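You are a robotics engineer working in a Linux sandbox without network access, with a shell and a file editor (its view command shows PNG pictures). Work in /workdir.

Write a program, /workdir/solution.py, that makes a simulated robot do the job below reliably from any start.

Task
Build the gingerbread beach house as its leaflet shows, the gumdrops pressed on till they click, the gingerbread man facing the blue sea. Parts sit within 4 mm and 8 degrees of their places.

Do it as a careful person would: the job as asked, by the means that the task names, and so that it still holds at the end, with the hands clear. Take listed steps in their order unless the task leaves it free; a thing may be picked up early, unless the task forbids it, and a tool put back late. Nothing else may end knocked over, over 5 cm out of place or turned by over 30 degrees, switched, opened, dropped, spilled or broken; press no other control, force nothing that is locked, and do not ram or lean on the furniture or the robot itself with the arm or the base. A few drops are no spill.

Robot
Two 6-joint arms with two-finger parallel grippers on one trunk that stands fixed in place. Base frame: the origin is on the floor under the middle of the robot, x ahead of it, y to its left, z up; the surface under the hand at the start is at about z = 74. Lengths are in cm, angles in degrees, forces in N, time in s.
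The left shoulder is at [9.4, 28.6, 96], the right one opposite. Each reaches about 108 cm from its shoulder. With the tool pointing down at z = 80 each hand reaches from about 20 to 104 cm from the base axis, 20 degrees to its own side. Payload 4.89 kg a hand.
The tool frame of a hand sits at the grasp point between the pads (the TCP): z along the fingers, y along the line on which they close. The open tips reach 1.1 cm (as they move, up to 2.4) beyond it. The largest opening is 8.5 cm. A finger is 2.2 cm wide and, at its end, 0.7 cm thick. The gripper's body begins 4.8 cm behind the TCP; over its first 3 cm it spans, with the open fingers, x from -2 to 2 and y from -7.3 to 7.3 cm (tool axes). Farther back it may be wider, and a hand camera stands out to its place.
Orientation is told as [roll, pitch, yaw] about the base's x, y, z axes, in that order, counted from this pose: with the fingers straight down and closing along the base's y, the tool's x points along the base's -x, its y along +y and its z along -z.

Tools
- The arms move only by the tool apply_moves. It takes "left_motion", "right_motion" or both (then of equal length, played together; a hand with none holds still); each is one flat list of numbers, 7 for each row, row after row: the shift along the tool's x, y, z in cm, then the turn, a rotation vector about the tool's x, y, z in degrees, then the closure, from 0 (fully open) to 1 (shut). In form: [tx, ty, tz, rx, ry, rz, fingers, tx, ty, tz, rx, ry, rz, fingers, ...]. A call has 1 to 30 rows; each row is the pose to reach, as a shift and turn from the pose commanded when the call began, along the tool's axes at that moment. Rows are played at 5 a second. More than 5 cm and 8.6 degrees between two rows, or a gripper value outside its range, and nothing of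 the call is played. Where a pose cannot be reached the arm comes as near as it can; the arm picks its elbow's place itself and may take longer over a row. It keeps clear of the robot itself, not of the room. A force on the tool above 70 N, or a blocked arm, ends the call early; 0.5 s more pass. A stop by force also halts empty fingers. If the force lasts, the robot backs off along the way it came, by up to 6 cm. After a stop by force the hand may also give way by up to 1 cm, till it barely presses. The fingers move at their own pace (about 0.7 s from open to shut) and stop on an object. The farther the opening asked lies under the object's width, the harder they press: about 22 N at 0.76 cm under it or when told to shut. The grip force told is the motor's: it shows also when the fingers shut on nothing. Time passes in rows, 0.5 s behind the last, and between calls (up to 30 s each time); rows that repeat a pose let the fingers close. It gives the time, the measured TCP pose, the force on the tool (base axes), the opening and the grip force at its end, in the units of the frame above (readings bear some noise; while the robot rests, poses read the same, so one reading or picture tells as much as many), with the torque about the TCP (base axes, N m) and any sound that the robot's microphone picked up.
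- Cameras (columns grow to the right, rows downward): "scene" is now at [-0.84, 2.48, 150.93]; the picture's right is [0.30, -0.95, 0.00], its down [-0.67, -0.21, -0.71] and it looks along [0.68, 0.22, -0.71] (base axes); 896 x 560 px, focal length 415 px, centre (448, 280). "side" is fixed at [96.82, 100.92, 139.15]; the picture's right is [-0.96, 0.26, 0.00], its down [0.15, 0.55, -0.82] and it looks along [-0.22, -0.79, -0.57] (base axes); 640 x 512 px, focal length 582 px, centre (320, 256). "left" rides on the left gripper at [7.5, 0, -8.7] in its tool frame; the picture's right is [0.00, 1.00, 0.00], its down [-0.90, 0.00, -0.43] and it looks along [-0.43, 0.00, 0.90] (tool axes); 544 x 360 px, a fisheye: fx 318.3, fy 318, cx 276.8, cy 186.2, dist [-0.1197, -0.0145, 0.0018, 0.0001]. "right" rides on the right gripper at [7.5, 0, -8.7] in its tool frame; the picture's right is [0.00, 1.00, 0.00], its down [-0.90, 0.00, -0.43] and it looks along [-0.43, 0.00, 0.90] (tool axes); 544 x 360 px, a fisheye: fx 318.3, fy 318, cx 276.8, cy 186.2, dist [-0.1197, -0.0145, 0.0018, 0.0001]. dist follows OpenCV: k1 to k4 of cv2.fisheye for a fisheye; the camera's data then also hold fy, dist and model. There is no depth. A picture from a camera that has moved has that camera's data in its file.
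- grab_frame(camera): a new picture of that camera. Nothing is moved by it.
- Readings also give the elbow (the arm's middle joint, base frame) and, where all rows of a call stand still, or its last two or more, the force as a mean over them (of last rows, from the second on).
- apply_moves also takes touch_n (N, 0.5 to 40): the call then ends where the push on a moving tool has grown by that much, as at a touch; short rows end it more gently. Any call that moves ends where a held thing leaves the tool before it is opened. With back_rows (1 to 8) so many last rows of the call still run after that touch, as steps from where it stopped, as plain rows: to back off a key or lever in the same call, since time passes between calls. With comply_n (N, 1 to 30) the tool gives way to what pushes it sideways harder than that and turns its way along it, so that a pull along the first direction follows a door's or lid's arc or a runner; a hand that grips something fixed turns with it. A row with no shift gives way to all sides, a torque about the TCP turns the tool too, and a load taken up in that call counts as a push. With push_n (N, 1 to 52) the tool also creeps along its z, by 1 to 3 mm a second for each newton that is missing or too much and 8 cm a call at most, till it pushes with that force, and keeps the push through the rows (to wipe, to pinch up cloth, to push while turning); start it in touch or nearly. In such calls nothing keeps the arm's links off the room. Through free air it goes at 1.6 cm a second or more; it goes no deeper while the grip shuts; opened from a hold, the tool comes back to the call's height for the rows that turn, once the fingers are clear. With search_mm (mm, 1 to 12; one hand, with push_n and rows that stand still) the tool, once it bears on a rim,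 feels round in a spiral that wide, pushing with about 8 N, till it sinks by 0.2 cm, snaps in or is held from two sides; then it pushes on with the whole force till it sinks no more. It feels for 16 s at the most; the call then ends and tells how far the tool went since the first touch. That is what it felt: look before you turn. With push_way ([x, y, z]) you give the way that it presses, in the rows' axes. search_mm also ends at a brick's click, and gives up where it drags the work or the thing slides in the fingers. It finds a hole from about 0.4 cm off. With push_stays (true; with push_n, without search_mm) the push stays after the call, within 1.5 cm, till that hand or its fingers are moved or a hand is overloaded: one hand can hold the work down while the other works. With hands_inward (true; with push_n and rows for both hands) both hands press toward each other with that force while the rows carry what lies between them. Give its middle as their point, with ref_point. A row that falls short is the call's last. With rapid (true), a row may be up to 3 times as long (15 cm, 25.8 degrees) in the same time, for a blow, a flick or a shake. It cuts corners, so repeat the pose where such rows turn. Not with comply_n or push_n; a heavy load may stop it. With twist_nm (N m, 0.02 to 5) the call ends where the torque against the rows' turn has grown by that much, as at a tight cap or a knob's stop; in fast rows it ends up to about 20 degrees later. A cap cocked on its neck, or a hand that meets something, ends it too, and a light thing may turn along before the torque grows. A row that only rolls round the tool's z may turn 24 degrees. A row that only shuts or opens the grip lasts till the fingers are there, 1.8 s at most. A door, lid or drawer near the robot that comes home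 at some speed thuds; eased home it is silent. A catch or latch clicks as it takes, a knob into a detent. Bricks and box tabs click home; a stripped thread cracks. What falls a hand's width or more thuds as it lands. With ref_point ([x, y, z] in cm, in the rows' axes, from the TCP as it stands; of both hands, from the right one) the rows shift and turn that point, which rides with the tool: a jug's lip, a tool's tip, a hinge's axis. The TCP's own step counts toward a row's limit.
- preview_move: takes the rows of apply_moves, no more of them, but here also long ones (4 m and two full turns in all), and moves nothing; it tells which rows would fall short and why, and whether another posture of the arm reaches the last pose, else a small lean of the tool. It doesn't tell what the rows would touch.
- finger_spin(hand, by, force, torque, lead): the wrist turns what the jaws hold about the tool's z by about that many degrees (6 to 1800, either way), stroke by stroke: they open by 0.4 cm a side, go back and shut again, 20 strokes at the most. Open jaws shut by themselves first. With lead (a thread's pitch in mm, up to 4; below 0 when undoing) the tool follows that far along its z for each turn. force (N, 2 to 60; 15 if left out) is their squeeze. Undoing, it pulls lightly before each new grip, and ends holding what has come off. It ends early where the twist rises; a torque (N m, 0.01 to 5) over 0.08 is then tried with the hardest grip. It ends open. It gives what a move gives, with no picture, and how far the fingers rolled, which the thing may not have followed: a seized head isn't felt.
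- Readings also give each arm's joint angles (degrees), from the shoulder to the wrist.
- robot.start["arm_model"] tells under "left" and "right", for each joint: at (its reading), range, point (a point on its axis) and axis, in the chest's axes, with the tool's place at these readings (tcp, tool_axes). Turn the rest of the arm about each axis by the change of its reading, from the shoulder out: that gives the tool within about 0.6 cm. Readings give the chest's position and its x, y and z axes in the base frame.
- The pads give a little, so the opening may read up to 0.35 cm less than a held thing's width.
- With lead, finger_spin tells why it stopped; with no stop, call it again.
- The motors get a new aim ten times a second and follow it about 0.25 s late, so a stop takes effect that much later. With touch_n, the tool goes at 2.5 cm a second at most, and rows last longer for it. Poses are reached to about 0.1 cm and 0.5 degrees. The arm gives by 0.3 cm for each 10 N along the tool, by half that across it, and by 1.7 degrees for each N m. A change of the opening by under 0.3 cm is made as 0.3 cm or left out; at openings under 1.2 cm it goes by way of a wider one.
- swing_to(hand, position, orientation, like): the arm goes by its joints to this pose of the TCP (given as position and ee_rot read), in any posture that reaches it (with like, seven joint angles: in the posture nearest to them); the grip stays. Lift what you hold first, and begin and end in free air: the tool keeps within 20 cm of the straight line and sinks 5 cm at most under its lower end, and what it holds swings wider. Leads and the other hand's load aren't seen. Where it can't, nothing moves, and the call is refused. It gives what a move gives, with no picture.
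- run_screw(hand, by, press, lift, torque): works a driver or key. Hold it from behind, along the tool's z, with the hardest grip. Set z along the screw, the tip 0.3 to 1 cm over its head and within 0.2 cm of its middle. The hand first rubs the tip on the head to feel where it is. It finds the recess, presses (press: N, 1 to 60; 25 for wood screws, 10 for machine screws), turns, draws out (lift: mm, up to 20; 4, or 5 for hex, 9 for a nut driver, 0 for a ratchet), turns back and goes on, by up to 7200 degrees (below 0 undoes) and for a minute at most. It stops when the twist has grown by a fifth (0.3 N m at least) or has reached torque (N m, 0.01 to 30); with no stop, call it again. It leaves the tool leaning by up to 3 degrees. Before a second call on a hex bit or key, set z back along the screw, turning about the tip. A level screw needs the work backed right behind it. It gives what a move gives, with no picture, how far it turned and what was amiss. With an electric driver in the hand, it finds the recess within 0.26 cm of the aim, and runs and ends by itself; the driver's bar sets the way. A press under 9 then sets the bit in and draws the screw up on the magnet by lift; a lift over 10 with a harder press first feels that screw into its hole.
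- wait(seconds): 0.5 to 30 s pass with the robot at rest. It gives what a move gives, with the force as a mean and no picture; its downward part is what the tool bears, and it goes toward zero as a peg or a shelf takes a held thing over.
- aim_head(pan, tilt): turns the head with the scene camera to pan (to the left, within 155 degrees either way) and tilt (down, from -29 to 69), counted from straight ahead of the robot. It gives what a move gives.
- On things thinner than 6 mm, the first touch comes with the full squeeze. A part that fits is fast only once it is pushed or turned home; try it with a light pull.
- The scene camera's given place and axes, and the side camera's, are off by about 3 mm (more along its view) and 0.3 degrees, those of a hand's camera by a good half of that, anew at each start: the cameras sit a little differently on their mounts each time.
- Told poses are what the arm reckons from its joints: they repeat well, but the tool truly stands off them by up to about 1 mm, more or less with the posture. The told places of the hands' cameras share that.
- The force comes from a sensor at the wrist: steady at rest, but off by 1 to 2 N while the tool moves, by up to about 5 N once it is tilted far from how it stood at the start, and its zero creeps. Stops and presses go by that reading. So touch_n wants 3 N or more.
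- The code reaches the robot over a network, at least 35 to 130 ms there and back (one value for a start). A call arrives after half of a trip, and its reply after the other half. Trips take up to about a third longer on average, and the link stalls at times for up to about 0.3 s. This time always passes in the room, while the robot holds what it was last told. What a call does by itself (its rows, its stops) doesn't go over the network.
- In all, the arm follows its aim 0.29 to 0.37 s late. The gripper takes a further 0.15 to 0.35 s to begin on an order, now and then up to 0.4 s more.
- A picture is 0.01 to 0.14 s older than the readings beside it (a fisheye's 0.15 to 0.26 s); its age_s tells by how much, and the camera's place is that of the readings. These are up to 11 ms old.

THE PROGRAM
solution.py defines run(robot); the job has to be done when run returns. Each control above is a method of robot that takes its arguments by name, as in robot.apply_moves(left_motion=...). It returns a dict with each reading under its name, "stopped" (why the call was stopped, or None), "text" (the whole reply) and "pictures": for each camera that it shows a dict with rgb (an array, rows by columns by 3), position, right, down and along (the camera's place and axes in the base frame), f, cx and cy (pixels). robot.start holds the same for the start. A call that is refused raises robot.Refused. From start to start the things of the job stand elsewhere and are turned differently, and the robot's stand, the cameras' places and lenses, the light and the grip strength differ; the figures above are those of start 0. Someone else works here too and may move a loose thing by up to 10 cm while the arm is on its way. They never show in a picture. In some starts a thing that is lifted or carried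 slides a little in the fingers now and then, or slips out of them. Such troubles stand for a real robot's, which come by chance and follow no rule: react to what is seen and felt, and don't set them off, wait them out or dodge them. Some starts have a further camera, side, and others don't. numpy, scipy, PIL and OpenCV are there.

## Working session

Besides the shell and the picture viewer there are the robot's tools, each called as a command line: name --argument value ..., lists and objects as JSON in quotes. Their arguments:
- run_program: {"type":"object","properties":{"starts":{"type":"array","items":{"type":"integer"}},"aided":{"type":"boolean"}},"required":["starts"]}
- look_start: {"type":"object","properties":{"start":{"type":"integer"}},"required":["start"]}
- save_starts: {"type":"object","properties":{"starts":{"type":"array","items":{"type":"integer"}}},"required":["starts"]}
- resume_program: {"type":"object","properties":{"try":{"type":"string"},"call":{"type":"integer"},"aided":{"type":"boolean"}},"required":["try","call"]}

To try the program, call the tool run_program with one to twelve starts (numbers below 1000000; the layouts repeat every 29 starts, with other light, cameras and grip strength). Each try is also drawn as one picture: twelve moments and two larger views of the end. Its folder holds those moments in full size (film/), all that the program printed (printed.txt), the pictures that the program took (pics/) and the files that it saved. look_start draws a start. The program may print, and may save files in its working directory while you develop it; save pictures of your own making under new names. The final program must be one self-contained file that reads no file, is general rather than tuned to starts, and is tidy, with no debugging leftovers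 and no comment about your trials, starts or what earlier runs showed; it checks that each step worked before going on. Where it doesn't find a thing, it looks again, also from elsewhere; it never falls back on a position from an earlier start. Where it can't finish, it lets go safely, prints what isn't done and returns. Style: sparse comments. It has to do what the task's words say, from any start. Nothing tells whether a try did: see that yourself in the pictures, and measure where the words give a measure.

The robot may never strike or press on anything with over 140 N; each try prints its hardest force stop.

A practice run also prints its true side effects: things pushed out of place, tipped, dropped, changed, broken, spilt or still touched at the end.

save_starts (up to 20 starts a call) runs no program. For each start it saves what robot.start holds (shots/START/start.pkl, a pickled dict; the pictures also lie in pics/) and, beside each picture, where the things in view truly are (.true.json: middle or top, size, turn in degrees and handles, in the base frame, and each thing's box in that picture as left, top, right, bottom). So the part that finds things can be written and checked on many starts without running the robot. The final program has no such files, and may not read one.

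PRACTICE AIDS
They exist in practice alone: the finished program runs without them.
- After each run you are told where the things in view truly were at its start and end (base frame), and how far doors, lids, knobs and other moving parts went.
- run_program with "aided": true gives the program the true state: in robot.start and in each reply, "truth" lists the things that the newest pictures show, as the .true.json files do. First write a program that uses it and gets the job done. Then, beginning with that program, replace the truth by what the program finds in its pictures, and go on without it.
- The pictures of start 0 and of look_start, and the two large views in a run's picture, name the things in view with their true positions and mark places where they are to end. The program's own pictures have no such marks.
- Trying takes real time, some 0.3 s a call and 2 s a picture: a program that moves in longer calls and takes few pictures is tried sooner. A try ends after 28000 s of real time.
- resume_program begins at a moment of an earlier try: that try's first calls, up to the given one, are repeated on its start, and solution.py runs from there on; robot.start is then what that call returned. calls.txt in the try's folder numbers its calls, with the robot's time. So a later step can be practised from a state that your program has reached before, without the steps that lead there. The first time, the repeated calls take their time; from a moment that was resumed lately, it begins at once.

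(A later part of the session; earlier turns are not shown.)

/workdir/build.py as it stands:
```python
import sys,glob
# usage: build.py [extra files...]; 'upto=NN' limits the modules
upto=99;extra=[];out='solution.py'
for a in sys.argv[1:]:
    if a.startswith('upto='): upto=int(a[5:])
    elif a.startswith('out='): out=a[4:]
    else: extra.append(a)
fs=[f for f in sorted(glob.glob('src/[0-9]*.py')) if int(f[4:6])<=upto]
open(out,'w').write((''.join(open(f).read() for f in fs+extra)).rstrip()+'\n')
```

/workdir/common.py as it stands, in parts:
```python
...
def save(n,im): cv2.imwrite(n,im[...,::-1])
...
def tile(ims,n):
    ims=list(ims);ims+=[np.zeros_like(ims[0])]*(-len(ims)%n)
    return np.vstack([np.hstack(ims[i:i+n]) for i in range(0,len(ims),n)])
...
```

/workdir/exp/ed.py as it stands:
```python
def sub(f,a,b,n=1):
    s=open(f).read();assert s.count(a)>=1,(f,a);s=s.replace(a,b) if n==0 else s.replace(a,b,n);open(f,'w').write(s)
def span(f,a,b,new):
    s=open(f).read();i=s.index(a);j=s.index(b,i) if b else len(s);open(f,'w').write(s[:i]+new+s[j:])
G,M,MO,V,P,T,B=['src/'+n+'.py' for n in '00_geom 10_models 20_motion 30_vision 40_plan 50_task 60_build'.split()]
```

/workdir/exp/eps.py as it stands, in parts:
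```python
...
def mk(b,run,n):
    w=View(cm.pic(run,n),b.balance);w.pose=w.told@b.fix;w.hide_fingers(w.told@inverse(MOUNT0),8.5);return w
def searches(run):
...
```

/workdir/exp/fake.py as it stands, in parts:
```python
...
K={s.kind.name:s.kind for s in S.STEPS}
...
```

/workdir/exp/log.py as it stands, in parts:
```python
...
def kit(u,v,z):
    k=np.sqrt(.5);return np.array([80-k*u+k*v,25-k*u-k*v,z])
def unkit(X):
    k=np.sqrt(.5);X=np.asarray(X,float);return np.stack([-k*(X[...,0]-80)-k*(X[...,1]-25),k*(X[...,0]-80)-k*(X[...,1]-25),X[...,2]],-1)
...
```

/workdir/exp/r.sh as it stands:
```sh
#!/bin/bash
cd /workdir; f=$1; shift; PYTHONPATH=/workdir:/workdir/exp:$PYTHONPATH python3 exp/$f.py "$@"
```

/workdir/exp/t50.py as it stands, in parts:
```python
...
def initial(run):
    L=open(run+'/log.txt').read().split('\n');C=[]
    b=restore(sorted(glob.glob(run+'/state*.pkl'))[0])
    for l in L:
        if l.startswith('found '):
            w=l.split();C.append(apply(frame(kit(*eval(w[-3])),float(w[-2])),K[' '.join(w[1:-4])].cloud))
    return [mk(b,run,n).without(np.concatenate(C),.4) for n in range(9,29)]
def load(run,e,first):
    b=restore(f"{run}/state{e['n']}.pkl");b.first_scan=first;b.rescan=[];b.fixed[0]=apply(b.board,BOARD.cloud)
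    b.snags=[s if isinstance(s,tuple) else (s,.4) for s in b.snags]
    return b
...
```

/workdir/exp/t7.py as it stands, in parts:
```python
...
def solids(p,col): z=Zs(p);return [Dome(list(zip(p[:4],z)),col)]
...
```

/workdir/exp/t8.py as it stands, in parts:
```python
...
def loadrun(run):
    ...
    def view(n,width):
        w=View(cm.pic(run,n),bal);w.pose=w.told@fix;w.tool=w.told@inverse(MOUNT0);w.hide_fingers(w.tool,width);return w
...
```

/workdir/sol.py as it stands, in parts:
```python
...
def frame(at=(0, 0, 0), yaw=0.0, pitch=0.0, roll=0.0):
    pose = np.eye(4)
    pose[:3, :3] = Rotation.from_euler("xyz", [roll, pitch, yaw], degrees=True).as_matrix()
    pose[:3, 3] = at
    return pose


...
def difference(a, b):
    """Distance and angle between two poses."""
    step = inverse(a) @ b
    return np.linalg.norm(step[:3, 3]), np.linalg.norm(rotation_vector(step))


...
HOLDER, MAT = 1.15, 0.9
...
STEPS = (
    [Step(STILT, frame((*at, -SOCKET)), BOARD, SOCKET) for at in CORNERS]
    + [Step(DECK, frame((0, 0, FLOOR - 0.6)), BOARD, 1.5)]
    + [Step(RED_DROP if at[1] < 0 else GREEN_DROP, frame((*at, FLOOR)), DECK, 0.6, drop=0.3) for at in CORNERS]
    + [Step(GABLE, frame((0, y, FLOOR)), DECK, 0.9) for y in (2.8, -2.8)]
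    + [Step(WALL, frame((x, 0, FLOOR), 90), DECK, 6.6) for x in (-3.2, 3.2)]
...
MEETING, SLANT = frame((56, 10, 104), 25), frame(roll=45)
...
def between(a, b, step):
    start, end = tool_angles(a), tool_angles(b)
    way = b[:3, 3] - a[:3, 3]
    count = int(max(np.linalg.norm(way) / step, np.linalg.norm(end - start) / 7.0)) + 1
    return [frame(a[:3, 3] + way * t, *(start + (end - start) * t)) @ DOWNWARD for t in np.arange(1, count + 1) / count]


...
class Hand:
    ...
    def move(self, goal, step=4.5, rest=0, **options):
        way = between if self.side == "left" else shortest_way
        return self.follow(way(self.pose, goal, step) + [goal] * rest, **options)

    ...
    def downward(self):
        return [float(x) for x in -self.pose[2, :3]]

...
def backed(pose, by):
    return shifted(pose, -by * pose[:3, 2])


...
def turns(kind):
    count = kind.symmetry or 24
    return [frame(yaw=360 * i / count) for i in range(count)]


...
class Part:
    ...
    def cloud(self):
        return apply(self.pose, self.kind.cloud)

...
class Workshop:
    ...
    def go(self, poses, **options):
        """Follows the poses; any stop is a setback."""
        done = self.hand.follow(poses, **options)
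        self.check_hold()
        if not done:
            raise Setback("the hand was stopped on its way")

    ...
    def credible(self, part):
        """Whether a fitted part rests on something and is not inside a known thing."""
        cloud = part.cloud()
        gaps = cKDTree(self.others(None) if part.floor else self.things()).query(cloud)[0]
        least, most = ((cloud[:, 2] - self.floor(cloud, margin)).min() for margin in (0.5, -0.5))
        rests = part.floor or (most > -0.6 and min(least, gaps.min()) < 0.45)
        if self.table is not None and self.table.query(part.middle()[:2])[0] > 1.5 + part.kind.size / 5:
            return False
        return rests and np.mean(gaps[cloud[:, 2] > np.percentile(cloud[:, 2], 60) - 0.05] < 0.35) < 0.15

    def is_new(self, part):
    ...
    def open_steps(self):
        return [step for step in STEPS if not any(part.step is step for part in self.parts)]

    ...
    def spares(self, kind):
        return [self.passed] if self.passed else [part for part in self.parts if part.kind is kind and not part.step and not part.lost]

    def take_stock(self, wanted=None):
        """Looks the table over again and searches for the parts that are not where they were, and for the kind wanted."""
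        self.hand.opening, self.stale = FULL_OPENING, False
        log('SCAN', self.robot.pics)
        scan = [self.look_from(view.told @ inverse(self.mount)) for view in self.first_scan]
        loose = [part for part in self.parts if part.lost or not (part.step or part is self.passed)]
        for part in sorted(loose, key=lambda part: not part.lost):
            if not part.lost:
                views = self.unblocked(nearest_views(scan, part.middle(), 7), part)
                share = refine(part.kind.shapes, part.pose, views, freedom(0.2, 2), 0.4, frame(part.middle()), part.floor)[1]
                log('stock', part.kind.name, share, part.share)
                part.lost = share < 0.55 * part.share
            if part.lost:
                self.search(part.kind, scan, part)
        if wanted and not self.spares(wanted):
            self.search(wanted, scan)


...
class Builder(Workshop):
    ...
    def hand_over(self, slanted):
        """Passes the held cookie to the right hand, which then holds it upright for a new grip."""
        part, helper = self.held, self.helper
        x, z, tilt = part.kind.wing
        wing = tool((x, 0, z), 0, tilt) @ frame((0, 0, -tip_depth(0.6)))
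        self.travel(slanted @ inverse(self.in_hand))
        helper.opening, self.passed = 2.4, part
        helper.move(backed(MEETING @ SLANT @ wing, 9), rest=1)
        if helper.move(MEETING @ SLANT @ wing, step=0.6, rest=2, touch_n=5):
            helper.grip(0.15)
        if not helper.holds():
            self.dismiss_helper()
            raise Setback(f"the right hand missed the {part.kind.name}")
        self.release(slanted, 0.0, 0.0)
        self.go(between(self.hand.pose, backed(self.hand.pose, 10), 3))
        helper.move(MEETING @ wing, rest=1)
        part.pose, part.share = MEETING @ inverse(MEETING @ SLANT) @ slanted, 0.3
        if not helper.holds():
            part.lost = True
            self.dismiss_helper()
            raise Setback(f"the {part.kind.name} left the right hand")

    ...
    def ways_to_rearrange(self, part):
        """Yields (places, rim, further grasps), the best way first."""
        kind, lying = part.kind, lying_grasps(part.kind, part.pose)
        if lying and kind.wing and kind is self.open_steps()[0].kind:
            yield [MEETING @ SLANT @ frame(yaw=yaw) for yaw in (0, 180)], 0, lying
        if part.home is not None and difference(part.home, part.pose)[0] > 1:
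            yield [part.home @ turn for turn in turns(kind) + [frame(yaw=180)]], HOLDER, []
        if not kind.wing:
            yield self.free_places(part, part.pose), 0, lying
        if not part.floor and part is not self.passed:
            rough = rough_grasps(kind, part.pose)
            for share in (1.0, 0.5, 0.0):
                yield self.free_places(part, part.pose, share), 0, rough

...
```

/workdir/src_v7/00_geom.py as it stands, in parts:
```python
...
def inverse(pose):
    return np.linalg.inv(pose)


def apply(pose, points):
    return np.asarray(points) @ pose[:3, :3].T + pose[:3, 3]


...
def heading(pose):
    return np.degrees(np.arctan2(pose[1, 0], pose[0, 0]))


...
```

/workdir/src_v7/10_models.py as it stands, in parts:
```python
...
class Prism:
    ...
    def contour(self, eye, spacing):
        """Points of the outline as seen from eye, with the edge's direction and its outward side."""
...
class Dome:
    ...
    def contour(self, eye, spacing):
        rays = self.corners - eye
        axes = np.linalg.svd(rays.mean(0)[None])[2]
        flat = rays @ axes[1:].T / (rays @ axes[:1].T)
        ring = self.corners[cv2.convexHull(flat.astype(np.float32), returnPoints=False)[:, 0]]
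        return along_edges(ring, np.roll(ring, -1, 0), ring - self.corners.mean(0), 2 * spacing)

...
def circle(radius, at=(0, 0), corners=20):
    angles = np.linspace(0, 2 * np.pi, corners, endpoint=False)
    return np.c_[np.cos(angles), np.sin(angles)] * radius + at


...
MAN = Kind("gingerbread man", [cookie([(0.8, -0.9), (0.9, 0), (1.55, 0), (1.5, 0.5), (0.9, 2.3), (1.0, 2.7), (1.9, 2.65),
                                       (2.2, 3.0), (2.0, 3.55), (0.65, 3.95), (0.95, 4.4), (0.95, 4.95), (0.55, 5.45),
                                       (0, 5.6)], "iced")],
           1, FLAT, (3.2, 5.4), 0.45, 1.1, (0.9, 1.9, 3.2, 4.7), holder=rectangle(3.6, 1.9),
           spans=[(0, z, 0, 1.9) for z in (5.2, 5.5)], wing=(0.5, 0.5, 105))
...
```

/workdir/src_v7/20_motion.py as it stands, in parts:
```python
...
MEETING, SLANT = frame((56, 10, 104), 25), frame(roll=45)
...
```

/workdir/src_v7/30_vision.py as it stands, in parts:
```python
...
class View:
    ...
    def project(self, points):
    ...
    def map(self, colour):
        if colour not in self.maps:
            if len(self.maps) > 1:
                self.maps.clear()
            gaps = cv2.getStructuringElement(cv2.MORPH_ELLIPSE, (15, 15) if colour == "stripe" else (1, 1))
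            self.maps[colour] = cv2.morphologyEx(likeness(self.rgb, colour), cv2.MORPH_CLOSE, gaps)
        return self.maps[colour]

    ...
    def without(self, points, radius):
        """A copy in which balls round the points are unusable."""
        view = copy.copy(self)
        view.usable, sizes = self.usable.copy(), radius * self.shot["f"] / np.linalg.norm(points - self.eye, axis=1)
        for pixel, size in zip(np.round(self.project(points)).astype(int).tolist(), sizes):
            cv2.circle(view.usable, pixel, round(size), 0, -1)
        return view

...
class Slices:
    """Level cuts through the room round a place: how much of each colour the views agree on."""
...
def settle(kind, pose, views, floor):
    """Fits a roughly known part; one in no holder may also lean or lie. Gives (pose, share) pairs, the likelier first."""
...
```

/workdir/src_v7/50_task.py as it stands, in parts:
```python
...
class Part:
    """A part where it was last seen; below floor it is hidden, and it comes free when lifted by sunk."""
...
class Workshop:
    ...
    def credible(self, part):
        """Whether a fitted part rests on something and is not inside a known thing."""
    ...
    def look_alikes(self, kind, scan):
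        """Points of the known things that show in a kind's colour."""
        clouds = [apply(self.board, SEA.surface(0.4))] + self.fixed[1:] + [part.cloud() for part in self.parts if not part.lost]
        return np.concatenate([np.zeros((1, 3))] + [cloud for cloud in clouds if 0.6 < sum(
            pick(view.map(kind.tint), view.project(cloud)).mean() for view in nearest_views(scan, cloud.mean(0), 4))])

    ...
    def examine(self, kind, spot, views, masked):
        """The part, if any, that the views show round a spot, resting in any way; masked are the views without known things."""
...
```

View /workdir/o.png

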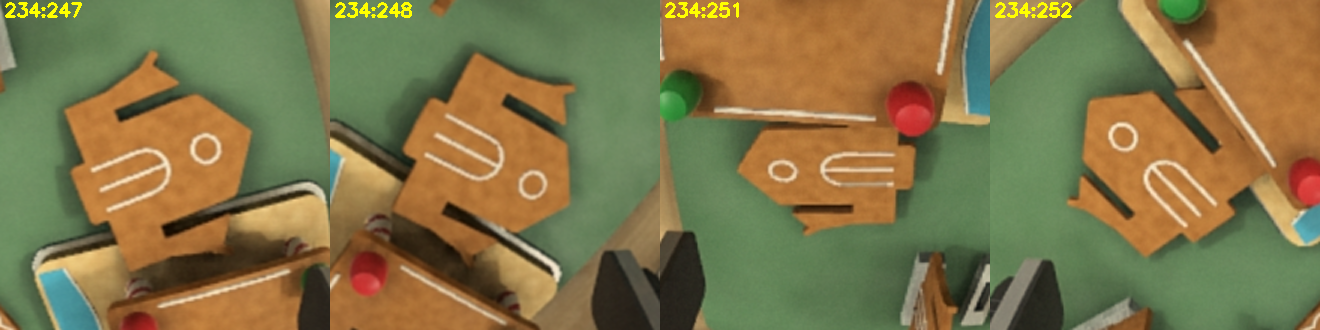

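```bash
cd /workdir && awk '/STEP gingerbread man/{f=1} f' runs/031_start236/log.txt | grep -v -E "pic left|^stock|^new|^sight|^blobs| w 8\.[45]|^$|^SCAN" | sed -E 's/ t[0-9]+\/[0-9]+//; s/  +/ /g' | sed -n 43,62p | cut -c1-160; grep -h -A9 -E "^STEP (ginger|surfb|gable|wall).*104.0\] \[" runs/0[23]*/log.txt | grep -E "^STEP|relook| 3  " | awk '/^STEP/{printf "\n%s %s",$2,$(NF-2)} /relook/{printf " %s %s",$2,$5}' | sort | cut -c1-90 | awk '{printf "%s | ",$0}'; cat exp/t50.py
```

```text
at grasp [0.0,0.02,-0.01]
 #1036 3 [26.83,-5.78,109.49] F [0.8,-0.4,0.1] w 0.0 28.4 
SETBACK the fingers missed the gingerbread man
 #1037 3 [26.83,-5.78,109.49] F [0.7,-0.4,0.1] w 1.2 0.1 
 #1038 4 [23.71,-4.67,111.69] F [0.1,-0.4,0.5] w 1.2 0.1 
 #1039 r3 [29.26,-7.07,103.94] F [-1.4,-1.3,0.0] w 0.36 30.8 
STEP gingerbread man 15.97 [27.53,-6.04,104.0] [25.63,56.0,0.01] [-134.98,56.0,-0.02] 0.0
 #1080 14 [19.97,-11.91,114.38] F [-0.8,-0.8,0.8] w 3.52 0.0 
 #1082 5 [22.62,-4.38,112.41] F [0.1,-1.1,0.4] w 3.52 0.0 
relook 0.62 0.57 0.3 [0.24,0.09,0.0] [0.01,0.0,0.33]
 #1084 3 [24.03,-4.84,111.32] F [0.7,-0.6,0.7] w 1.84 0.0 
 #1085 8 t5 [26.59,-5.62,109.47] F [0.5,-0.3,1.2] w 1.84 0.1 
at grasp [-0.04,0.06,0.01]
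 #1086 3 [26.58,-5.62,109.47] F [0.2,-0.2,0.9] w 0.0 25.6 
SETBACK the fingers missed the gingerbread man
 #1087 3 [26.58,-5.62,109.47] F [0.2,-0.2,0.8] w 1.2 0.0 
 #1088 5 [23.44,-4.65,111.72] F [0.0,-0.5,0.4] w 1.2 0.0 
 #1089 r3 [29.24,-7.08,103.92] F [-0.9,-1.3,0.4] w 0.36 30.8 
STEP rearrange gingerbread man [27.29,-5.94,106.36] [27.49,-5.86,76.05] [25.95,-26.0,0.01] [-135.04,-26.0,0.01] 0.0 0.6 0
 #1130 16 [27.27,-14.42,116.47] F [-0.3,-0.6,-0.5] w 3.52 0.0 
 | gingerbread [25.0,0.0,0.0] 0.48 [0.04,0.01,-0.06] | gingerbread [25.0,0.0,0.0] 0.56 [0.15,0.0,-0.04] | gingerbread [25.0,0.0,0.0] 0.7 [-0.01,-0.06,-0.04] | gingerbread [25.0,56.0,0.0] 0.68 [0.26,-0.19,0.0] | gingerbread [25.63,56.0,0.01] 0.62 [0.24,0.09,0.0] | gingerbread [26.75,55.99,0.01] 0.56 [-0.02,-0.17,0.01] | surfboard [25.0,0.0,0.0] 0.68 [-0.15,-0.15,-0.02] | surfboard [25.0,0.0,0.0] 0.74 [0.08,0.08,0.0] | surfboard [25.0,8.0,0.0] 0.73 [0.01,0.04,-0.01] | surfboard [25.0,8.0,0.0] 0.81 [-0.02,-0.02,0.02] | surfboard [25.0,8.0,0.0] 0.83 [-0.04,0.02,-0.01] | wall [25.0,0.0,0.0] 0.56 [0.08,-0.04,-0.08] | wall [25.0,0.0,0.0] 0.65 [-0.07,-0.11,-0.02] | wall [25.0,0.0,0.0] 0.65 [0.13,-0.06,-0.08] | wall [25.0,0.0,0.0] 0.66 [0.09,0.06,0.06] | wall [25.0,0.0,0.0] 0.67 [0.13,-0.04,-0.04] | # replay of recorded searches with the real search(): t50 RUN "(n,..)"
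from eps import *
import t33
def initial(run):
    L=open(run+'/log.txt').read().split('\n');C=[]
    b=restore(sorted(glob.glob(run+'/state*.pkl'))[0])
    for l in L:
        if l.startswith('found '):
            w=l.split();C.append(apply(frame(kit(*eval(w[-3])),float(w[-2])),K[' '.join(w[1:-4])].cloud))
    return [mk(b,run,n).without(np.concatenate(C),.4) for n in range(9,29)]
def load(run,e,first):
    b=restore(f"{run}/state{e['n']}.pkl");b.first_scan=first;b.rescan=[];b.fixed[0]=apply(b.board,BOARD.cloud)
    b.snags=[s if isinstance(s,tuple) else (s,.4) for s in b.snags]
    return b
if __name__=='__main__':
  run=glob.glob('runs/'+sys.argv[1])[0];first=initial(run)
  for e in searches(run):
    if len(sys.argv)>2 and e['n'] not in eval(sys.argv[2]): continue
    b=load(run,e,first);kind=K[e['name']];t=time.time()
    scan=[mk(b,run,n) for n in e['scan']];G=[[mk(b,run,n) for n in g] for g in e['close']];calls=[]
    def look_at(spot,*a):
        i=len(calls)%6;calls.append(spot);g=min(G,key=lambda g:np.linalg.norm(aim(g)-spot))
        return g[i] if np.linalg.norm(aim(g)-spot)<5 else nearest_views(scan,spot,9)[::-1][i%max(len(nearest_views(scan,spot,9)),1)]
    b.look_at=look_at
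    lost=[p for p in b.parts if p.lost and p.kind is kind];old=list(b.parts)
    b.search(kind,scan,lost[0] if lost else None);F=[p for p in b.parts if p not in old]
    d=lambda x:min([np.linalg.norm(unkit(x)-q[0]) for q in e['T']] or [-1])
    print(run[-3:],e['n'],kind.name,[q[2] for q in e['T']],'spots',[unkit(x)[:2].round().tolist() for x in calls[::6]],f'{time.time()-t:.0f}s',[(round(float(p.share),2),round(float(d(p.middle())),1),round(leaning(p.pose))) for p in F],end=' ',flush=True)
    if F:
        for p in b.parts:
            if p.lost and p.kind is kind: p.kind=GREEN_DROP if kind is not GREEN_DROP else RED_DROP
        t33.plan(b,F[0])
    else: print()
```

```bash
cd /workdir && grep -E "#103[0-9] pic|#108[0-9] pic|#113[0-9] pic" runs/031_start236/log.txt | tr '\n' ' '; sed -n 1,40p exp/t8.py | cut -c1-200
```

```text
  #1031 pic left 384   #1033 pic left 385   #1081 pic left 406   #1083 pic left 407   #1131 pic left 428   #1133 pic left 429 from off import *
import re
KIND={s.kind.name:s.kind for s in STEPS}
def loadrun(run):
    L=open(run+'/log.txt').read().split('\n');b=[l for l in L if l.startswith('board [')][0].split();B=frame(eval(b[1]),float(b[2]))
    V=[View(cm.pic(run,n)) for n in range(2,9)]
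    X=apply(B,np.insert(np.mgrid[-3:3:0.5,-3:3:0.5].reshape(2,-1).T,2,0,1));bal=SAND/np.median([pick(w.rgb,w.project(X)) for w in V],axis=(0,1,2))
    for w in V: w.rgb*=bal;w.hide_fingers(w.told@inverse(MOUNT0),8.5)
    B,fix,_=calibrate(B,V)
    def view(n,width):
        w=View(cm.pic(run,n),bal);w.pose=w.told@fix;w.tool=w.told@inverse(MOUNT0);w.hide_fingers(w.tool,width);return w
    return L,B,view
def blocks(L): return ['STEP '+b for b in '\n'.join(L).split('\nSTEP ')[1:]]
def pics(blk): return list(map(int,re.findall(r'pic left (\d+)',blk)))
```

```bash
cd /workdir && export OMP_NUM_THREADS=1 && cat > exp/t52.py <<'E'
from t8 import *
run='runs/031_start236';L,B,view=loadrun(run);ims=[]
for n in (384,385,428,429):
    v=view(n,3.5);im=np.clip(v.rgb,0,255).astype(np.uint8);c=v.project(MEETING[:3,3]+[0,0,3]);h=110
    im=cv2.resize(cv2.getRectSubPix(im,(2*h,2*h),tuple(c.tolist())),(440,440),interpolation=cv2.INTER_CUBIC)
    p=MAN.solids[0].contour(apply(inverse(MEETING),v.eye),.25)[0]
    for q in (v.project(apply(MEETING,p))-c+h)*2: cv2.circle(im,tuple(map(int,q)),1,(0,255,255),-1)
    ims.append(im)
save('o.png',tile(ims,4))
E
exp/r.sh t52
```

```text
(no output)
```

View /workdir/o.png

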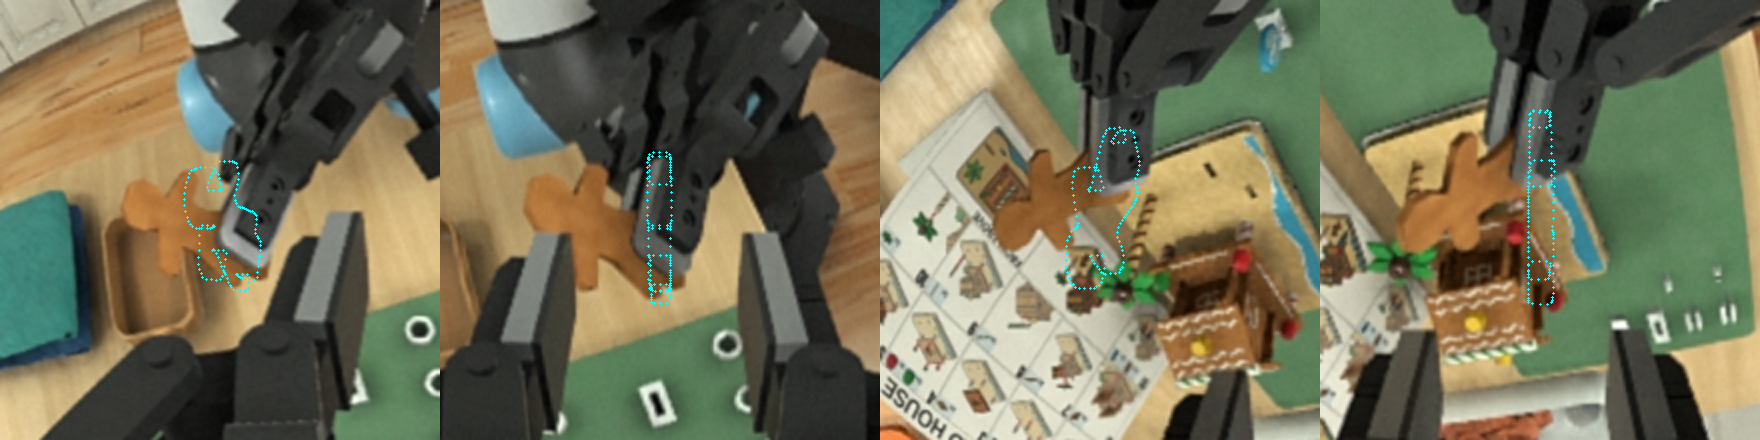

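```bash
cd /workdir && export OMP_NUM_THREADS=1 && PYTHONPATH=exp python3 - <<'E'
from ed import *
sub(B,"""        if lying and kind.wing and kind is self.open_steps()[0].kind:
            yield [MEETING @ SLANT @ frame(yaw=yaw) for yaw in (0, 180)], 0, lying
        if part.home is not None and difference(part.home, part.pose)[0] > 1:
            yield [part.home @ turn for turn in turns(kind) + [frame(yaw=180)]], HOLDER, []
""","""        if part.home is not None and difference(part.home, part.pose)[0] > 1:
            yield [part.home @ turn for turn in turns(kind) + [frame(yaw=180)]], HOLDER, []
        if kind.wing and abs(part.pose[2, 1]) > 0.7 and kind is self.open_steps()[0].kind:
            yield [MEETING @ SLANT @ frame(yaw=yaw) for yaw in (0, 180)], 0, lying
""")
sub(B,"""        self.go(between(self.hand.pose, backed(self.hand.pose, 10), 3))
        helper.move(MEETING @ wing, rest=1)
        part.pose, part.share = MEETING @ inverse(MEETING @ SLANT) @ slanted, 0.3
""","""        self.go(between(self.hand.pose, backed(self.hand.pose, 14), 3))
        helper.move(MEETING @ wing, rest=1)
        part.pose, part.share = helper.pose @ inverse(MEETING @ SLANT @ wing) @ slanted, 0.3
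""")
sub(T,"""        if wanted and not self.spares(wanted):
""","""        if sum(part.kind is wanted for part in self.parts) < sum(step.kind is wanted for step in STEPS):
""")
sub(T,'and for the kind wanted."""','and for one wanted but never seen."""')
E
python3 build.py out=sol.py; V=1 exp/r.sh t50 '031*234' "(246,)" 2>&1 | cut -c1-220; cat exp/eps.py | head -50 | cut -c1-220
```

```text
sightings gable [(0.0, 0.2, 0), (0.0, 0.17, 99), (0.0, 0.13, 0), (0.0, 0.09, 0)]
blobs [(6.89, [-16.0, 6.0]), (0.3, [9.0, 26.0]), (0.06, [-6.0, 25.0]), (0.02, [-39.0, -21.0])]
sightings gable [(0.01, 0.33, 81), (0.0, 0.24, 87), (0.0, 0.15, 80), (0.0, 0.13, 0)]
sightings gable [(0.0, 0.26, 100), (0.0, 0.19, 78)]
sightings gable [(0.0, 0.12, 23)]
sightings gable []
sightings gable [(0.01, 0.32, 84), (0.01, 0.33, 84), (0.0, 0.18, 0), (0.0, 0.14, 87)]
sightings gable [(0.0, 0.21, 3), (0.0, 0.19, 13), (0.0, 0.11, 0)]
sightings gable [(0.0, 0.27, 49), (0.0, 0.25, 53), (0.0, 0.23, 52), (0.0, 0.22, 49)]
sightings gable []
234 246 gable [91.0] spots [[-16.0, 6.0], [9.0, 26.0], [-6.0, 25.0], [-39.0, -21.0]] 70s [] 
# recorded searches: state, scan views, close view groups, truth
from fake import *
from collections import Counter
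def restore(f):
    b=S.Builder.__new__(S.Builder);b.held=b.passed=None;b.misfits=Counter();b.stale=False
    P,b.fixed,b.mat,b.clutter,b.table,b.board,b.fix,b.balance,b.snags=pickle.load(open(f,'rb'));b.ground=b.board[2,3]-1.6;b.parts=[]
    for n,pose,share,floor,lost,step,home in P:
        p=S.Part(K[n],pose,share,floor);p.lost=lost;p.home=home;p.step=None if step is None else S.STEPS[step];b.parts.append(p)
    return b
def mk(b,run,n):
    w=View(cm.pic(run,n),b.balance);w.pose=w.told@b.fix;w.hide_fingers(w.told@inverse(MOUNT0),8.5);return w
def searches(run):
    L=open(run+'/log.txt').read().split('\n');out=[]
    for i,l in enumerate(L):
        if l.startswith('SEARCH'):
            w=l.split();n=int(w[-1]);name=' '.join(w[1:-1]);j=i+1;T=[];P=[];res=''
            while j<len(L) and not L[j].startswith('searched'):
                if L[j].startswith('  truth'): x=L[j].split();T.append((np.array(eval(x[-3])),float(x[-2]),float(x[-1])))
                m=re.search(r'pic left (\d+)',L[j])
                if m: P.append(int(m.group(1)))
                if L[j].startswith('refound'): res=L[j]
                j+=1
            if int(run.split('/')[1][:3])<23: scan,P=P[:20],P[20:]
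            else: scan=[int(x) for x in re.findall(r'SCAN (\d+)','\n'.join(L[:i]))][-1];scan=list(range(scan+1,scan+21))
            out.append(dict(run=run,n=n,name=name,T=T,scan=scan,close=[P[k:k+6] for k in range(0,len(P),6)],res=res))
    return out
def aim(views):
    A=sum(np.eye(3)-np.outer(v.pose[:3,2],v.pose[:3,2]) for v in views);return np.linalg.solve(A,sum((np.eye(3)-np.outer(v.pose[:3,2],v.pose[:3,2]))@v.eye for v in views))
if __name__=='__main__':
    for run in sys.argv[1:]:
        for e in searches(run): print(run[-3:],e['n'],e['name'],[(t[0].tolist(),t[2]) for t in e['T']],len(e['close']),e['res'][8+len(e['name']):])
```

```bash
cd /workdir && export OMP_NUM_THREADS=1 && cat > exp/t53.py <<'E'
from t50 import *
run=glob.glob('runs/031*234')[0];first=initial(run)
e=[e for e in searches(run) if e['n']==246][0];b=load(run,e,first);kind=K['gable']
scan=[mk(b,run,n) for n in e['scan']];views=[mk(b,run,n) for n in e['close'][0]]
spot=kit(-16,6,76.5);alike=b.look_alikes(kind,scan);masked=[v.without(alike,.35) for v in views]
ims=[]
_f=S.Slices.fill
def f(self,*a):
    M=_f(self,*a)
    for s,p in M: print(round(float(s),2),unkit(apply(p,kind.middle)).round(1),p[2,:3].round(2),round(heading(p)),[round(float(x[1]),2) for x in S.settle(kind,p,views,None)])
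    f.M=M;return M
S.Slices.fill=f
b.examine(kind,spot,views,masked)
best=None
for roll in (70,80,90,100,110):
  for yaw in (-128,52):
   for sg in (1,-1):
    p=frame(kit(-17.61,7.99,76.1),yaw)@frame(pitch=roll-90)@frame(roll=90*sg)@frame(-kind.middle)
    q,s=S.settle(kind,p,views,None)[0]
    if best is None or s>best[0]: best=s,q
print('truthfit',best[0],unkit(apply(best[1],kind.middle)).round(1),best[1][2,:3].round(2),heading(best[1]),b.credible(S.Part(kind,best[1],1,0.)))
for v,m in list(zip(views,masked))[:4]:
    im=np.clip(v.rgb*(0.5+.5*m.usable[...,None]),0,255).astype(np.uint8)
    for p,c in ((f.M[0][1],(0,255,255)),(best[1],(255,255,255))):
        for q in v.project(apply(p,kind.solids[0].contour(apply(inverse(p),v.eye),.3)[0])): cv2.circle(im,tuple(map(int,q)),1,c,-1)
    ims.append(cv2.resize(cv2.getRectSubPix(im,(220,220),tuple(v.project(kit(-17.6,8,76)).tolist())),(330,330)))
save('o.png',tile(ims,4))
E
exp/r.sh t53 2>&1 | tail -14
```

```text
0.88 [-17.6   8.1  76.2] [-0.21  0.98 -0.02] 52 [0.68]
0.69 [-17.7   8.   76.6] [-0.2   0.96 -0.22] 52 [0.68]
0.6 [-17.9   8.   76.9] [-0.38  0.92 -0.07] 52 [0.68]
0.6 [-17.8   8.1  76.7] [-0.25  0.86 -0.44] 52 [0.68]
0.57 [-17.5   7.5  76.4] [0.17 0.97 0.16] -107 [0.31]
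0.54 [-17.6   7.3  76.4] [-0.19 -0.98 -0.03] 31 [0.22]
0.53 [-17.6   7.4  76.1] [-0.22 -0.97 -0.01] 53 [0.22]
0.51 [-17.6   7.4  76.8] [0.35 0.93 0.1 ] -105 [0.31]
0.49 [-18.    7.8  77.6] [-0.29  0.84  0.45] 50 [0.68]
truthfit 0.6785756538147532 [-17.7   8.1  76.1] [ 0.17 -0.98 -0.02] -128.02735396691602 False
```

View /workdir/o.png

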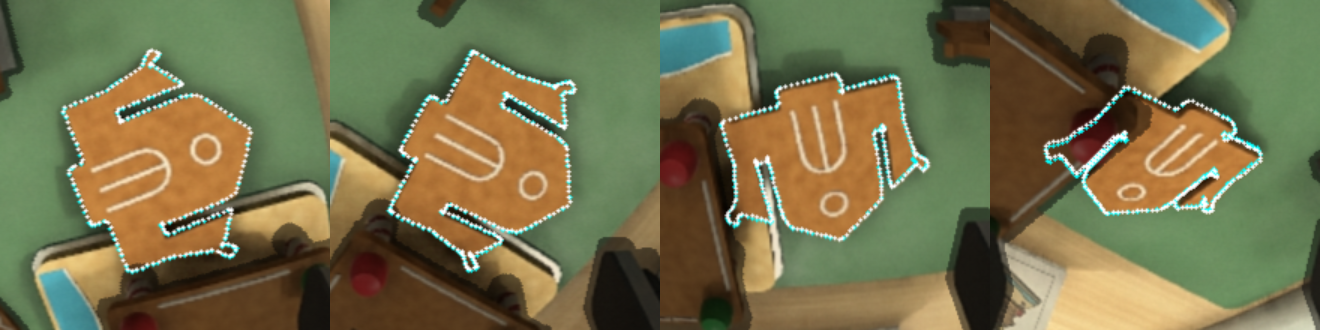

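```bash
cd /workdir && export OMP_NUM_THREADS=1 && PYTHONPATH=exp python3 - <<'E'
from ed import *
sub(T,"""        return rests and np.mean(gaps[cloud[:, 2] > np.percentile(cloud[:, 2], 60) - 0.05] < 0.35) < 0.15
""","""        downward = np.argsort(-cloud[:, 2])
        skyline = downward[np.unique(np.round(cloud[downward, :2] / 0.6), axis=0, return_index=True)[1]]
        return rests and np.mean(gaps[skyline[cloud[skyline, 2] > np.median(cloud[:, 2])]] < 0.35) < 0.15
""")
E
python3 build.py out=sol.py; (exp/r.sh t50 '031*234' > /tmp/a.txt 2>&1 & (exp/r.sh t50 '031*239'; exp/r.sh t50 '031*237') > /tmp/b.txt 2>&1; wait; cut -c1-230 /tmp/a.txt /tmp/b.txt)
```

```text
234 61 stilt [] spots [[25.0, -13.0]] 29s [(0.88, -1.0, 0)] direct 0.0
234 100 deck [0.0] spots [[-23.0, 12.0]] 51s [(0.72, 0.2, 0)] direct 3.8
234 134 green gumdrop [] spots [[-8.0, -3.0]] 35s [(0.86, -1.0, 89)] way 0 168 cost 2.9 w 1.7 drawback 0.5 [-31.  21.   0.] > [-1. 20.  0.] 3s
234 165 red gumdrop [] spots [[25.0, 4.0]] 33s [(0.96, -1.0, 0)] direct 1.6
234 246 gable [91.0] spots [[-18.0, 8.0]] 46s [(0.7, 0.1, 89)] way 2 480 cost 12.3 w 5.8 drawback 8.6 [-120.   26.    0.] > [-28.  36.   3.] 2s
234 295 gable [91.0] spots [[-18.0, 8.0]] 51s [(0.72, 0.1, 88)] way 2 500 cost 12.4 w 5.8 drawback 8.6 [-120.   26.    0.] > [-28.  35.   4.] 2s
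234 325 gable [91.0] spots [[-18.0, 8.0]] 49s [(0.72, 0.1, 89)] way 2 460 cost 12.3 w 5.8 drawback 8.6 [-120.   26.    0.] > [-28.  36.   3.] 2s
234 394 surfboard [86.0] spots [[8.0, 3.0]] 36s [(0.61, 0.2, 86)] direct 11.0
icing [0.06,0.21]
icing [0.61,0.54]
icing [0.24,0.06]
icing [0.06,0.22]
234 432 gingerbread man [21.0] spots [[8.0, 6.0]] 52s [(0.65, 0.1, 20)] direct 10.7
239 66 stilt [] spots [[16.0, -13.0]] 29s [(0.9, -1.0, 0)] direct 0.1
239 105 green gumdrop [] spots [[5.0, -9.0]] 36s [(0.9, -1.0, 0)] direct 0.5
239 136 red gumdrop [] spots [] 12s [] 
239 162 red gumdrop [] spots [] 12s [] 
239 162 red gumdrop [] spots [] 13s [] 
239 209 gable [] spots [[-28.0, -4.0]] 27s [(0.75, -1.0, 0)] direct 0.9
239 263 roof [35.0, 0.0] spots [[-3.0, -9.0]] 35s [(0.76, 0.1, 0)] direct 1.0
239 318 surfboard [109.0] spots [[12.0, 3.0]] 17s [(0.79, 0.1, 71)] way 1 1760 cost 2.4 w 2.6 drawback 1.5 [ 60. -14.   0.] > [-0.  6.  4.] 5s
icing [0.17,0.06]
icing [0.06,0.3]
icing [0.06,0.28]
239 378 gingerbread man [17.0] spots [[8.0, 6.0]] 31s [(0.69, 0.2, 16)] direct 11.0
237 61 stilt [] spots [[25.0, -13.0]] 28s [(0.9, -1.0, 0)] direct 0.0
237 108 red gumdrop [] spots [[22.0, 8.0]] 32s [(0.93, -1.0, 0)] direct 0.1
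237 146 gable [10.0] spots [[-29.0, -4.0]] 50s [(0.66, 0.1, 10)] direct 1.3
237 210 palm trunk [90.0] spots [[17.0, 17.0]] 72s [(0.73, 0.1, 90)] way 1 168 cost 0.2 w 1.2 drawback 0.0 [-4.  0. -0.] > [26. -0.  0.] 5s
237 287 palm top [0.0] spots [[28.0, 11.0]] 55s [(0.66, 0.0, 0)] direct 0.1
```

```bash
cd /workdir && for r in 234 239; do awk '/DROPPED surfboard/{f=1} f' runs/031_start$r/log.txt | grep -E "^DROP|truth|^refound|^STEP|TROUBLE|SETBACK|^SEARCH|^review ginger|^placed.*" | grep -v -E "^placed 0.[6-9]" | sed -n 1,24p | cut -c1-140; echo; done
```

```text
DROPPED surfboard  4 10 [3.45,2.56,88.31]
  truth cookie surfboard [8.41,3.18,77.8] -139.0 86
SETBACK the surfboard left the fingers
SEARCH surfboard 394
refound surfboard 0.61 [8.34,3.3,77.63] 73.94 85.52
  truth cookie surfboard [8.41,3.18,77.8] -139.0 86
STEP surfboard 10.97 [4.62,3.61,77.34] [-135.47,53.41,4.99] [-135.15,-31.99,0.02] 5.0
review gingerbread man
placed 0.34 [-0.01,0.49,-0.14] [-1.25,-0.9,0.91] 0.17
placed 0.39 [-0.01,0.4,-0.04] [0.2,-0.66,0.88] 0.16
SEARCH gingerbread man 432
refound gingerbread man 0.65 [7.82,5.91,78.68] -132.48 20.04
  truth gingerbread man [7.85,5.87,78.6] -135.0 21
SETBACK the gingerbread man does not sit in its place
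placed 0.58 [-0.05,0.13,-0.21] [1.62,-0.45,0.22] 0.51
STEP gingerbread man 10.73 [7.83,5.1,76.48] [-159.87,51.89,-33.69] [-135.11,56.01,0.03] 0.0
placed 0.57 [0.08,0.12,-0.16] [1.63,-0.86,0.99] 0.43
review gingerbread man

DROPPED surfboard  4 10 [3.31,2.43,88.36]
  truth cookie surfboard [11.81,3.18,76.4] 156.0 109
SETBACK the surfboard left the fingers
SEARCH surfboard 318
refound surfboard 0.79 [11.78,3.13,76.32] 156.93 109.38
  truth cookie surfboard [11.81,3.18,76.4] 156.0 109
STEP rearrange surfboard [11.78,3.13,76.32] [27.58,-6.36,104.0] [69.22,-19.38,-6.9] [115.0,45.0,0.0] 0.0 2.6 8
STEP surfboard 1.8 [27.58,-6.36,104.0] [25.0,8.0,0.0] [45.04,8.0,0.05] 0.0
review gingerbread man
placed 0.37 [0.03,0.29,-0.03] [-0.2,1.11,0.66] 0.21
placed 0.44 [0.06,0.33,0.05] [-0.82,1.9,0.52] 0.23
SEARCH gingerbread man 378
refound gingerbread man 0.69 [7.76,5.62,78.67] -133.87 16.35
  truth gingerbread man [7.85,5.73,78.6] -135.0 17
SETBACK the gingerbread man does not sit in its place
STEP gingerbread man 10.99 [7.76,4.96,76.42] [-156.69,53.01,-27.89] [-135.04,56.0,-0.09] 0.0
review gingerbread man
```

```bash
cd /workdir && grep -c TROUBLE runs/031_*/log.txt | tr '\n' ' '; grep -E "DROPPED red|TROUBLE|SEARCH red|^STEP (red|green|rear)" runs/031_start239/log.txt | cut -c1-120; export OMP_NUM_THREADS=1; cat > exp/t54.py <<'E'
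from t50 import *
run=glob.glob('runs/'+sys.argv[1])[0]
ims=[cm.pic(run,n)['rgb'] for n in eval(sys.argv[2])]
ims=[cv2.resize(i,(544,360)) for i in ims]
save('o.png',tile(ims,3))
E
exp/r.sh t54 '031*239' "[116,143,144,145,147,149]"; grep -n -B1 -A3 "DROPPED red" runs/031_start239/log.txt | cut -c1-140
```

```text
runs/031_start233/log.txt:0 runs/031_start234/log.txt:1 runs/031_start235/log.txt:0 runs/031_start236/log.txt:2 runs/031_start237/log.txt:0 runs/031_start238/log.txt:0 runs/031_start239/log.txt:1 runs/031_start240/log.txt:2 STEP green gumdrop 0.46 [10.99,-16.46,74.9] [-0.3,-14.0,0.0] [0.53,-14.0,0.0] 0.0
STEP green gumdrop 0.46 [5.0,-8.51,74.91] [0.3,-14.0,0.0] [0.53,-14.0,0.0] 0.0
STEP red gumdrop 0.02 [18.57,8.56,74.92] [-15.0,0.0,0.0] [0.53,0.0,0.0] 0.0
SEARCH red gumdrop 136
STEP red gumdrop 0.15 [-10.59,-16.6,74.97] [-15.0,0.0,0.0] [0.53,0.0,0.0] 0.0
STEP green gumdrop 0.24 [19.48,-9.34,74.9] [-45.07,0.0,0.0] [-14.47,0.0,0.0] 0.0
SEARCH red gumdrop 162
SEARCH red gumdrop 162
TROUBLE the red gumdrop is nowhere to be seen
STEP rearrange surfboard [11.78,3.13,76.32] [27.58,-6.36,104.0] [69.22,-19.38,-6.9] [115.0,45.0,0.0] 0.0 2.6 8
```

View /workdir/o.png

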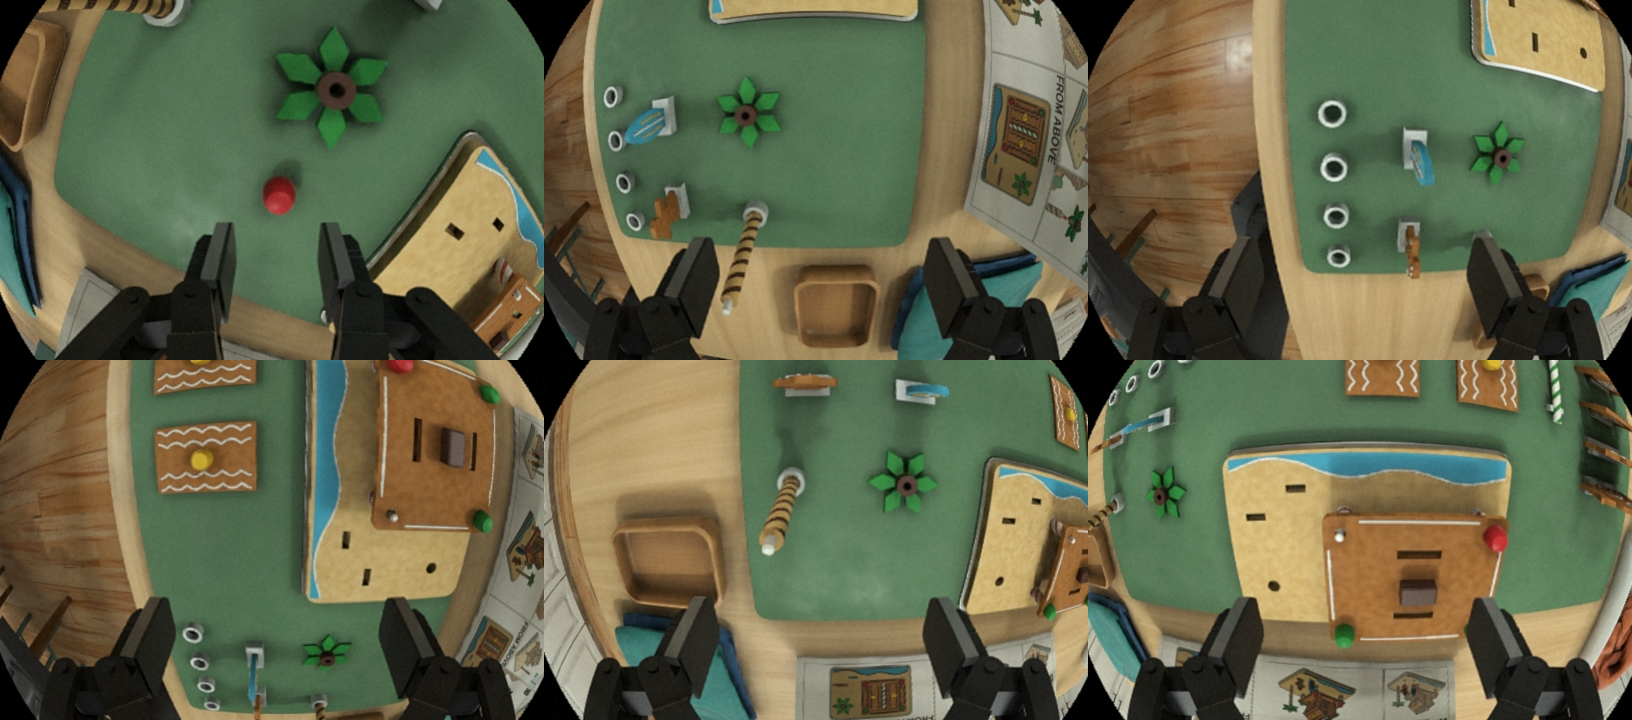

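```bash
cd /workdir && awk '/^STEP red gumdrop 0.02/{f=1} f' runs/031_start239/log.txt | grep -v -E "^stock|^new" | sed -n 6,17p | cut -c1-230; export OMP_NUM_THREADS=1; cat > exp/t55.py <<'E'
from t50 import *
run=glob.glob('runs/031*239')[0];first=initial(run)
e=[e for e in searches(run) if e['n']==162][0];b=load(run,e,first)
ims=[]
for n in [143,144,145,146,147,148,149,150,151,152,153,154,155,156,157,158,159,160,161,162]:
    v=mk(b,run,n);m=(v.map('red')>.5).astype(np.uint8)
    k,lab,st,c=cv2.connectedComponentsWithStats(m)
    out=[]
    for i in range(1,k):
        if 12<st[i,4]<900:
            # ray to the level of the mat
            g=np.stack(np.meshgrid(np.arange(30,130,.5),np.arange(-30,80,.5),[75.7]),-1).reshape(-1,3);p=v.project(g);j=np.linalg.norm(p-c[i],axis=1).argmin()
            out.append((unkit(g[j])[:2].round().astype(int).tolist(),int(st[i,4])))
    print(n,str(out[:8]).replace(' ',''))
E
exp/r.sh t55
```

```text
relook 0.98 0.97 0.9 [-0.01,0.02,0.0] [0.0,0.0,-0.01]
  #307 t586/988 3  [18.58,8.54,79.83] F [0.6,1.0,1.7] w 3.0 0.0   
  #308 t588/989 6 t5 [18.52,8.52,77.64] F [0.2,0.2,0.7] w 3.0 0.0   
at grasp [-0.02,-0.04,-0.03]
  #309 t590/992 3  [18.53,8.53,77.65] F [0.3,0.0,0.7] w 1.64 13.3   
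  #310 t592/993 4  [18.54,8.5,81.67] F [0.3,0.7,0.1] w 1.64 12.9   
  #311 t594/996 10  [-4.57,5.62,87.06] F [0.3,0.6,0.7] w 1.36 0.1 stopped in row 7 (left hand): the held thing left the tool; the commanded pose is now the   
SETBACK the red gumdrop left the fingers
  #312 t595/998 3  [-4.6,5.61,87.03] F [0.1,0.5,0.9] w 2.56 0.0   
  #313 t597/999 4  [-4.61,5.6,91.04] F [0.6,0.9,0.1] w 2.56 0.1   
SCAN 116
  #314 t602/1003 21  [21.47,8.42,92.42] F [0.4,0.8,0.9] w 8.48 0.0   
143 [([4,-25],13),([17,27],27),([22,27],26)]
144 []
145 [([-12,7],346),([-17,-37],13),([5,30],14)]
146 [([-42,24],31),([-39,-39],23),([-10,16],14),([7,-64],14)]
147 [([60,-11],14),([16,27],18),([21,28],20)]
148 [([-1,5],15),([-18,7],226),([-39,31],34),([22,27],20),([17,28],20),([3,30],20)]
149 [([-33,-16],23),([-14,7],526),([-44,26],346),([-42,28],142),([-40,30],14),([-40,30],15),([5,30],18),([2,32],14)]
150 [([-10,7],613),([-48,18],13),([-51,19],18),([-46,22],20),([-48,22],191),([-44,26],41)]
151 [([-2,-12],31),([-11,5],23),([-1,7],30),([-10,7],34),([-5,11],326),([-11,14],13),([-10,17],14),([-51,19],35)]
152 [([-1,7],37)]
153 [([-46,-31],17),([-11,6],19),([-3,7],54),([-10,12],284)]
154 [([-12,6],18),([0,6],16),([-13,8],14),([-3,7],86),([0,7],19),([-50,20],13),([-14,12],247),([-7,12],17)]
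155 [([-18,-33],18),([-17,11],114),([-43,27],211),([-45,25],23)]
156 [([-3,-34],14),([-8,-31],21),([-22,12],72),([-5,7],29),([-42,28],21),([-41,29],53),([-39,31],21)]
157 []
158 [([43,-24],24),([41,-27],15),([20,27],22),([15,27],24),([-19,-58],31),([-2,14],17),([-23,-54],30),([-14,56],16)]
159 [([25,-44],16),([-1,5],19),([-21,-56],14)]
160 [([2,19],16),([-11,5],13),([-12,9],376),([-42,28],70),([-44,26],82)]
161 [([-11,6],568),([-41,29],35),([-44,26],23)]
162 [([0,-23],14),([-12,4],761),([-48,22],31),([-48,22],269)]
```

```bash
cd /workdir && export OMP_NUM_THREADS=1; exp/r.sh t54 '031*239' "[150,151,155,156,160,162]"
```

```text
(no output)
```

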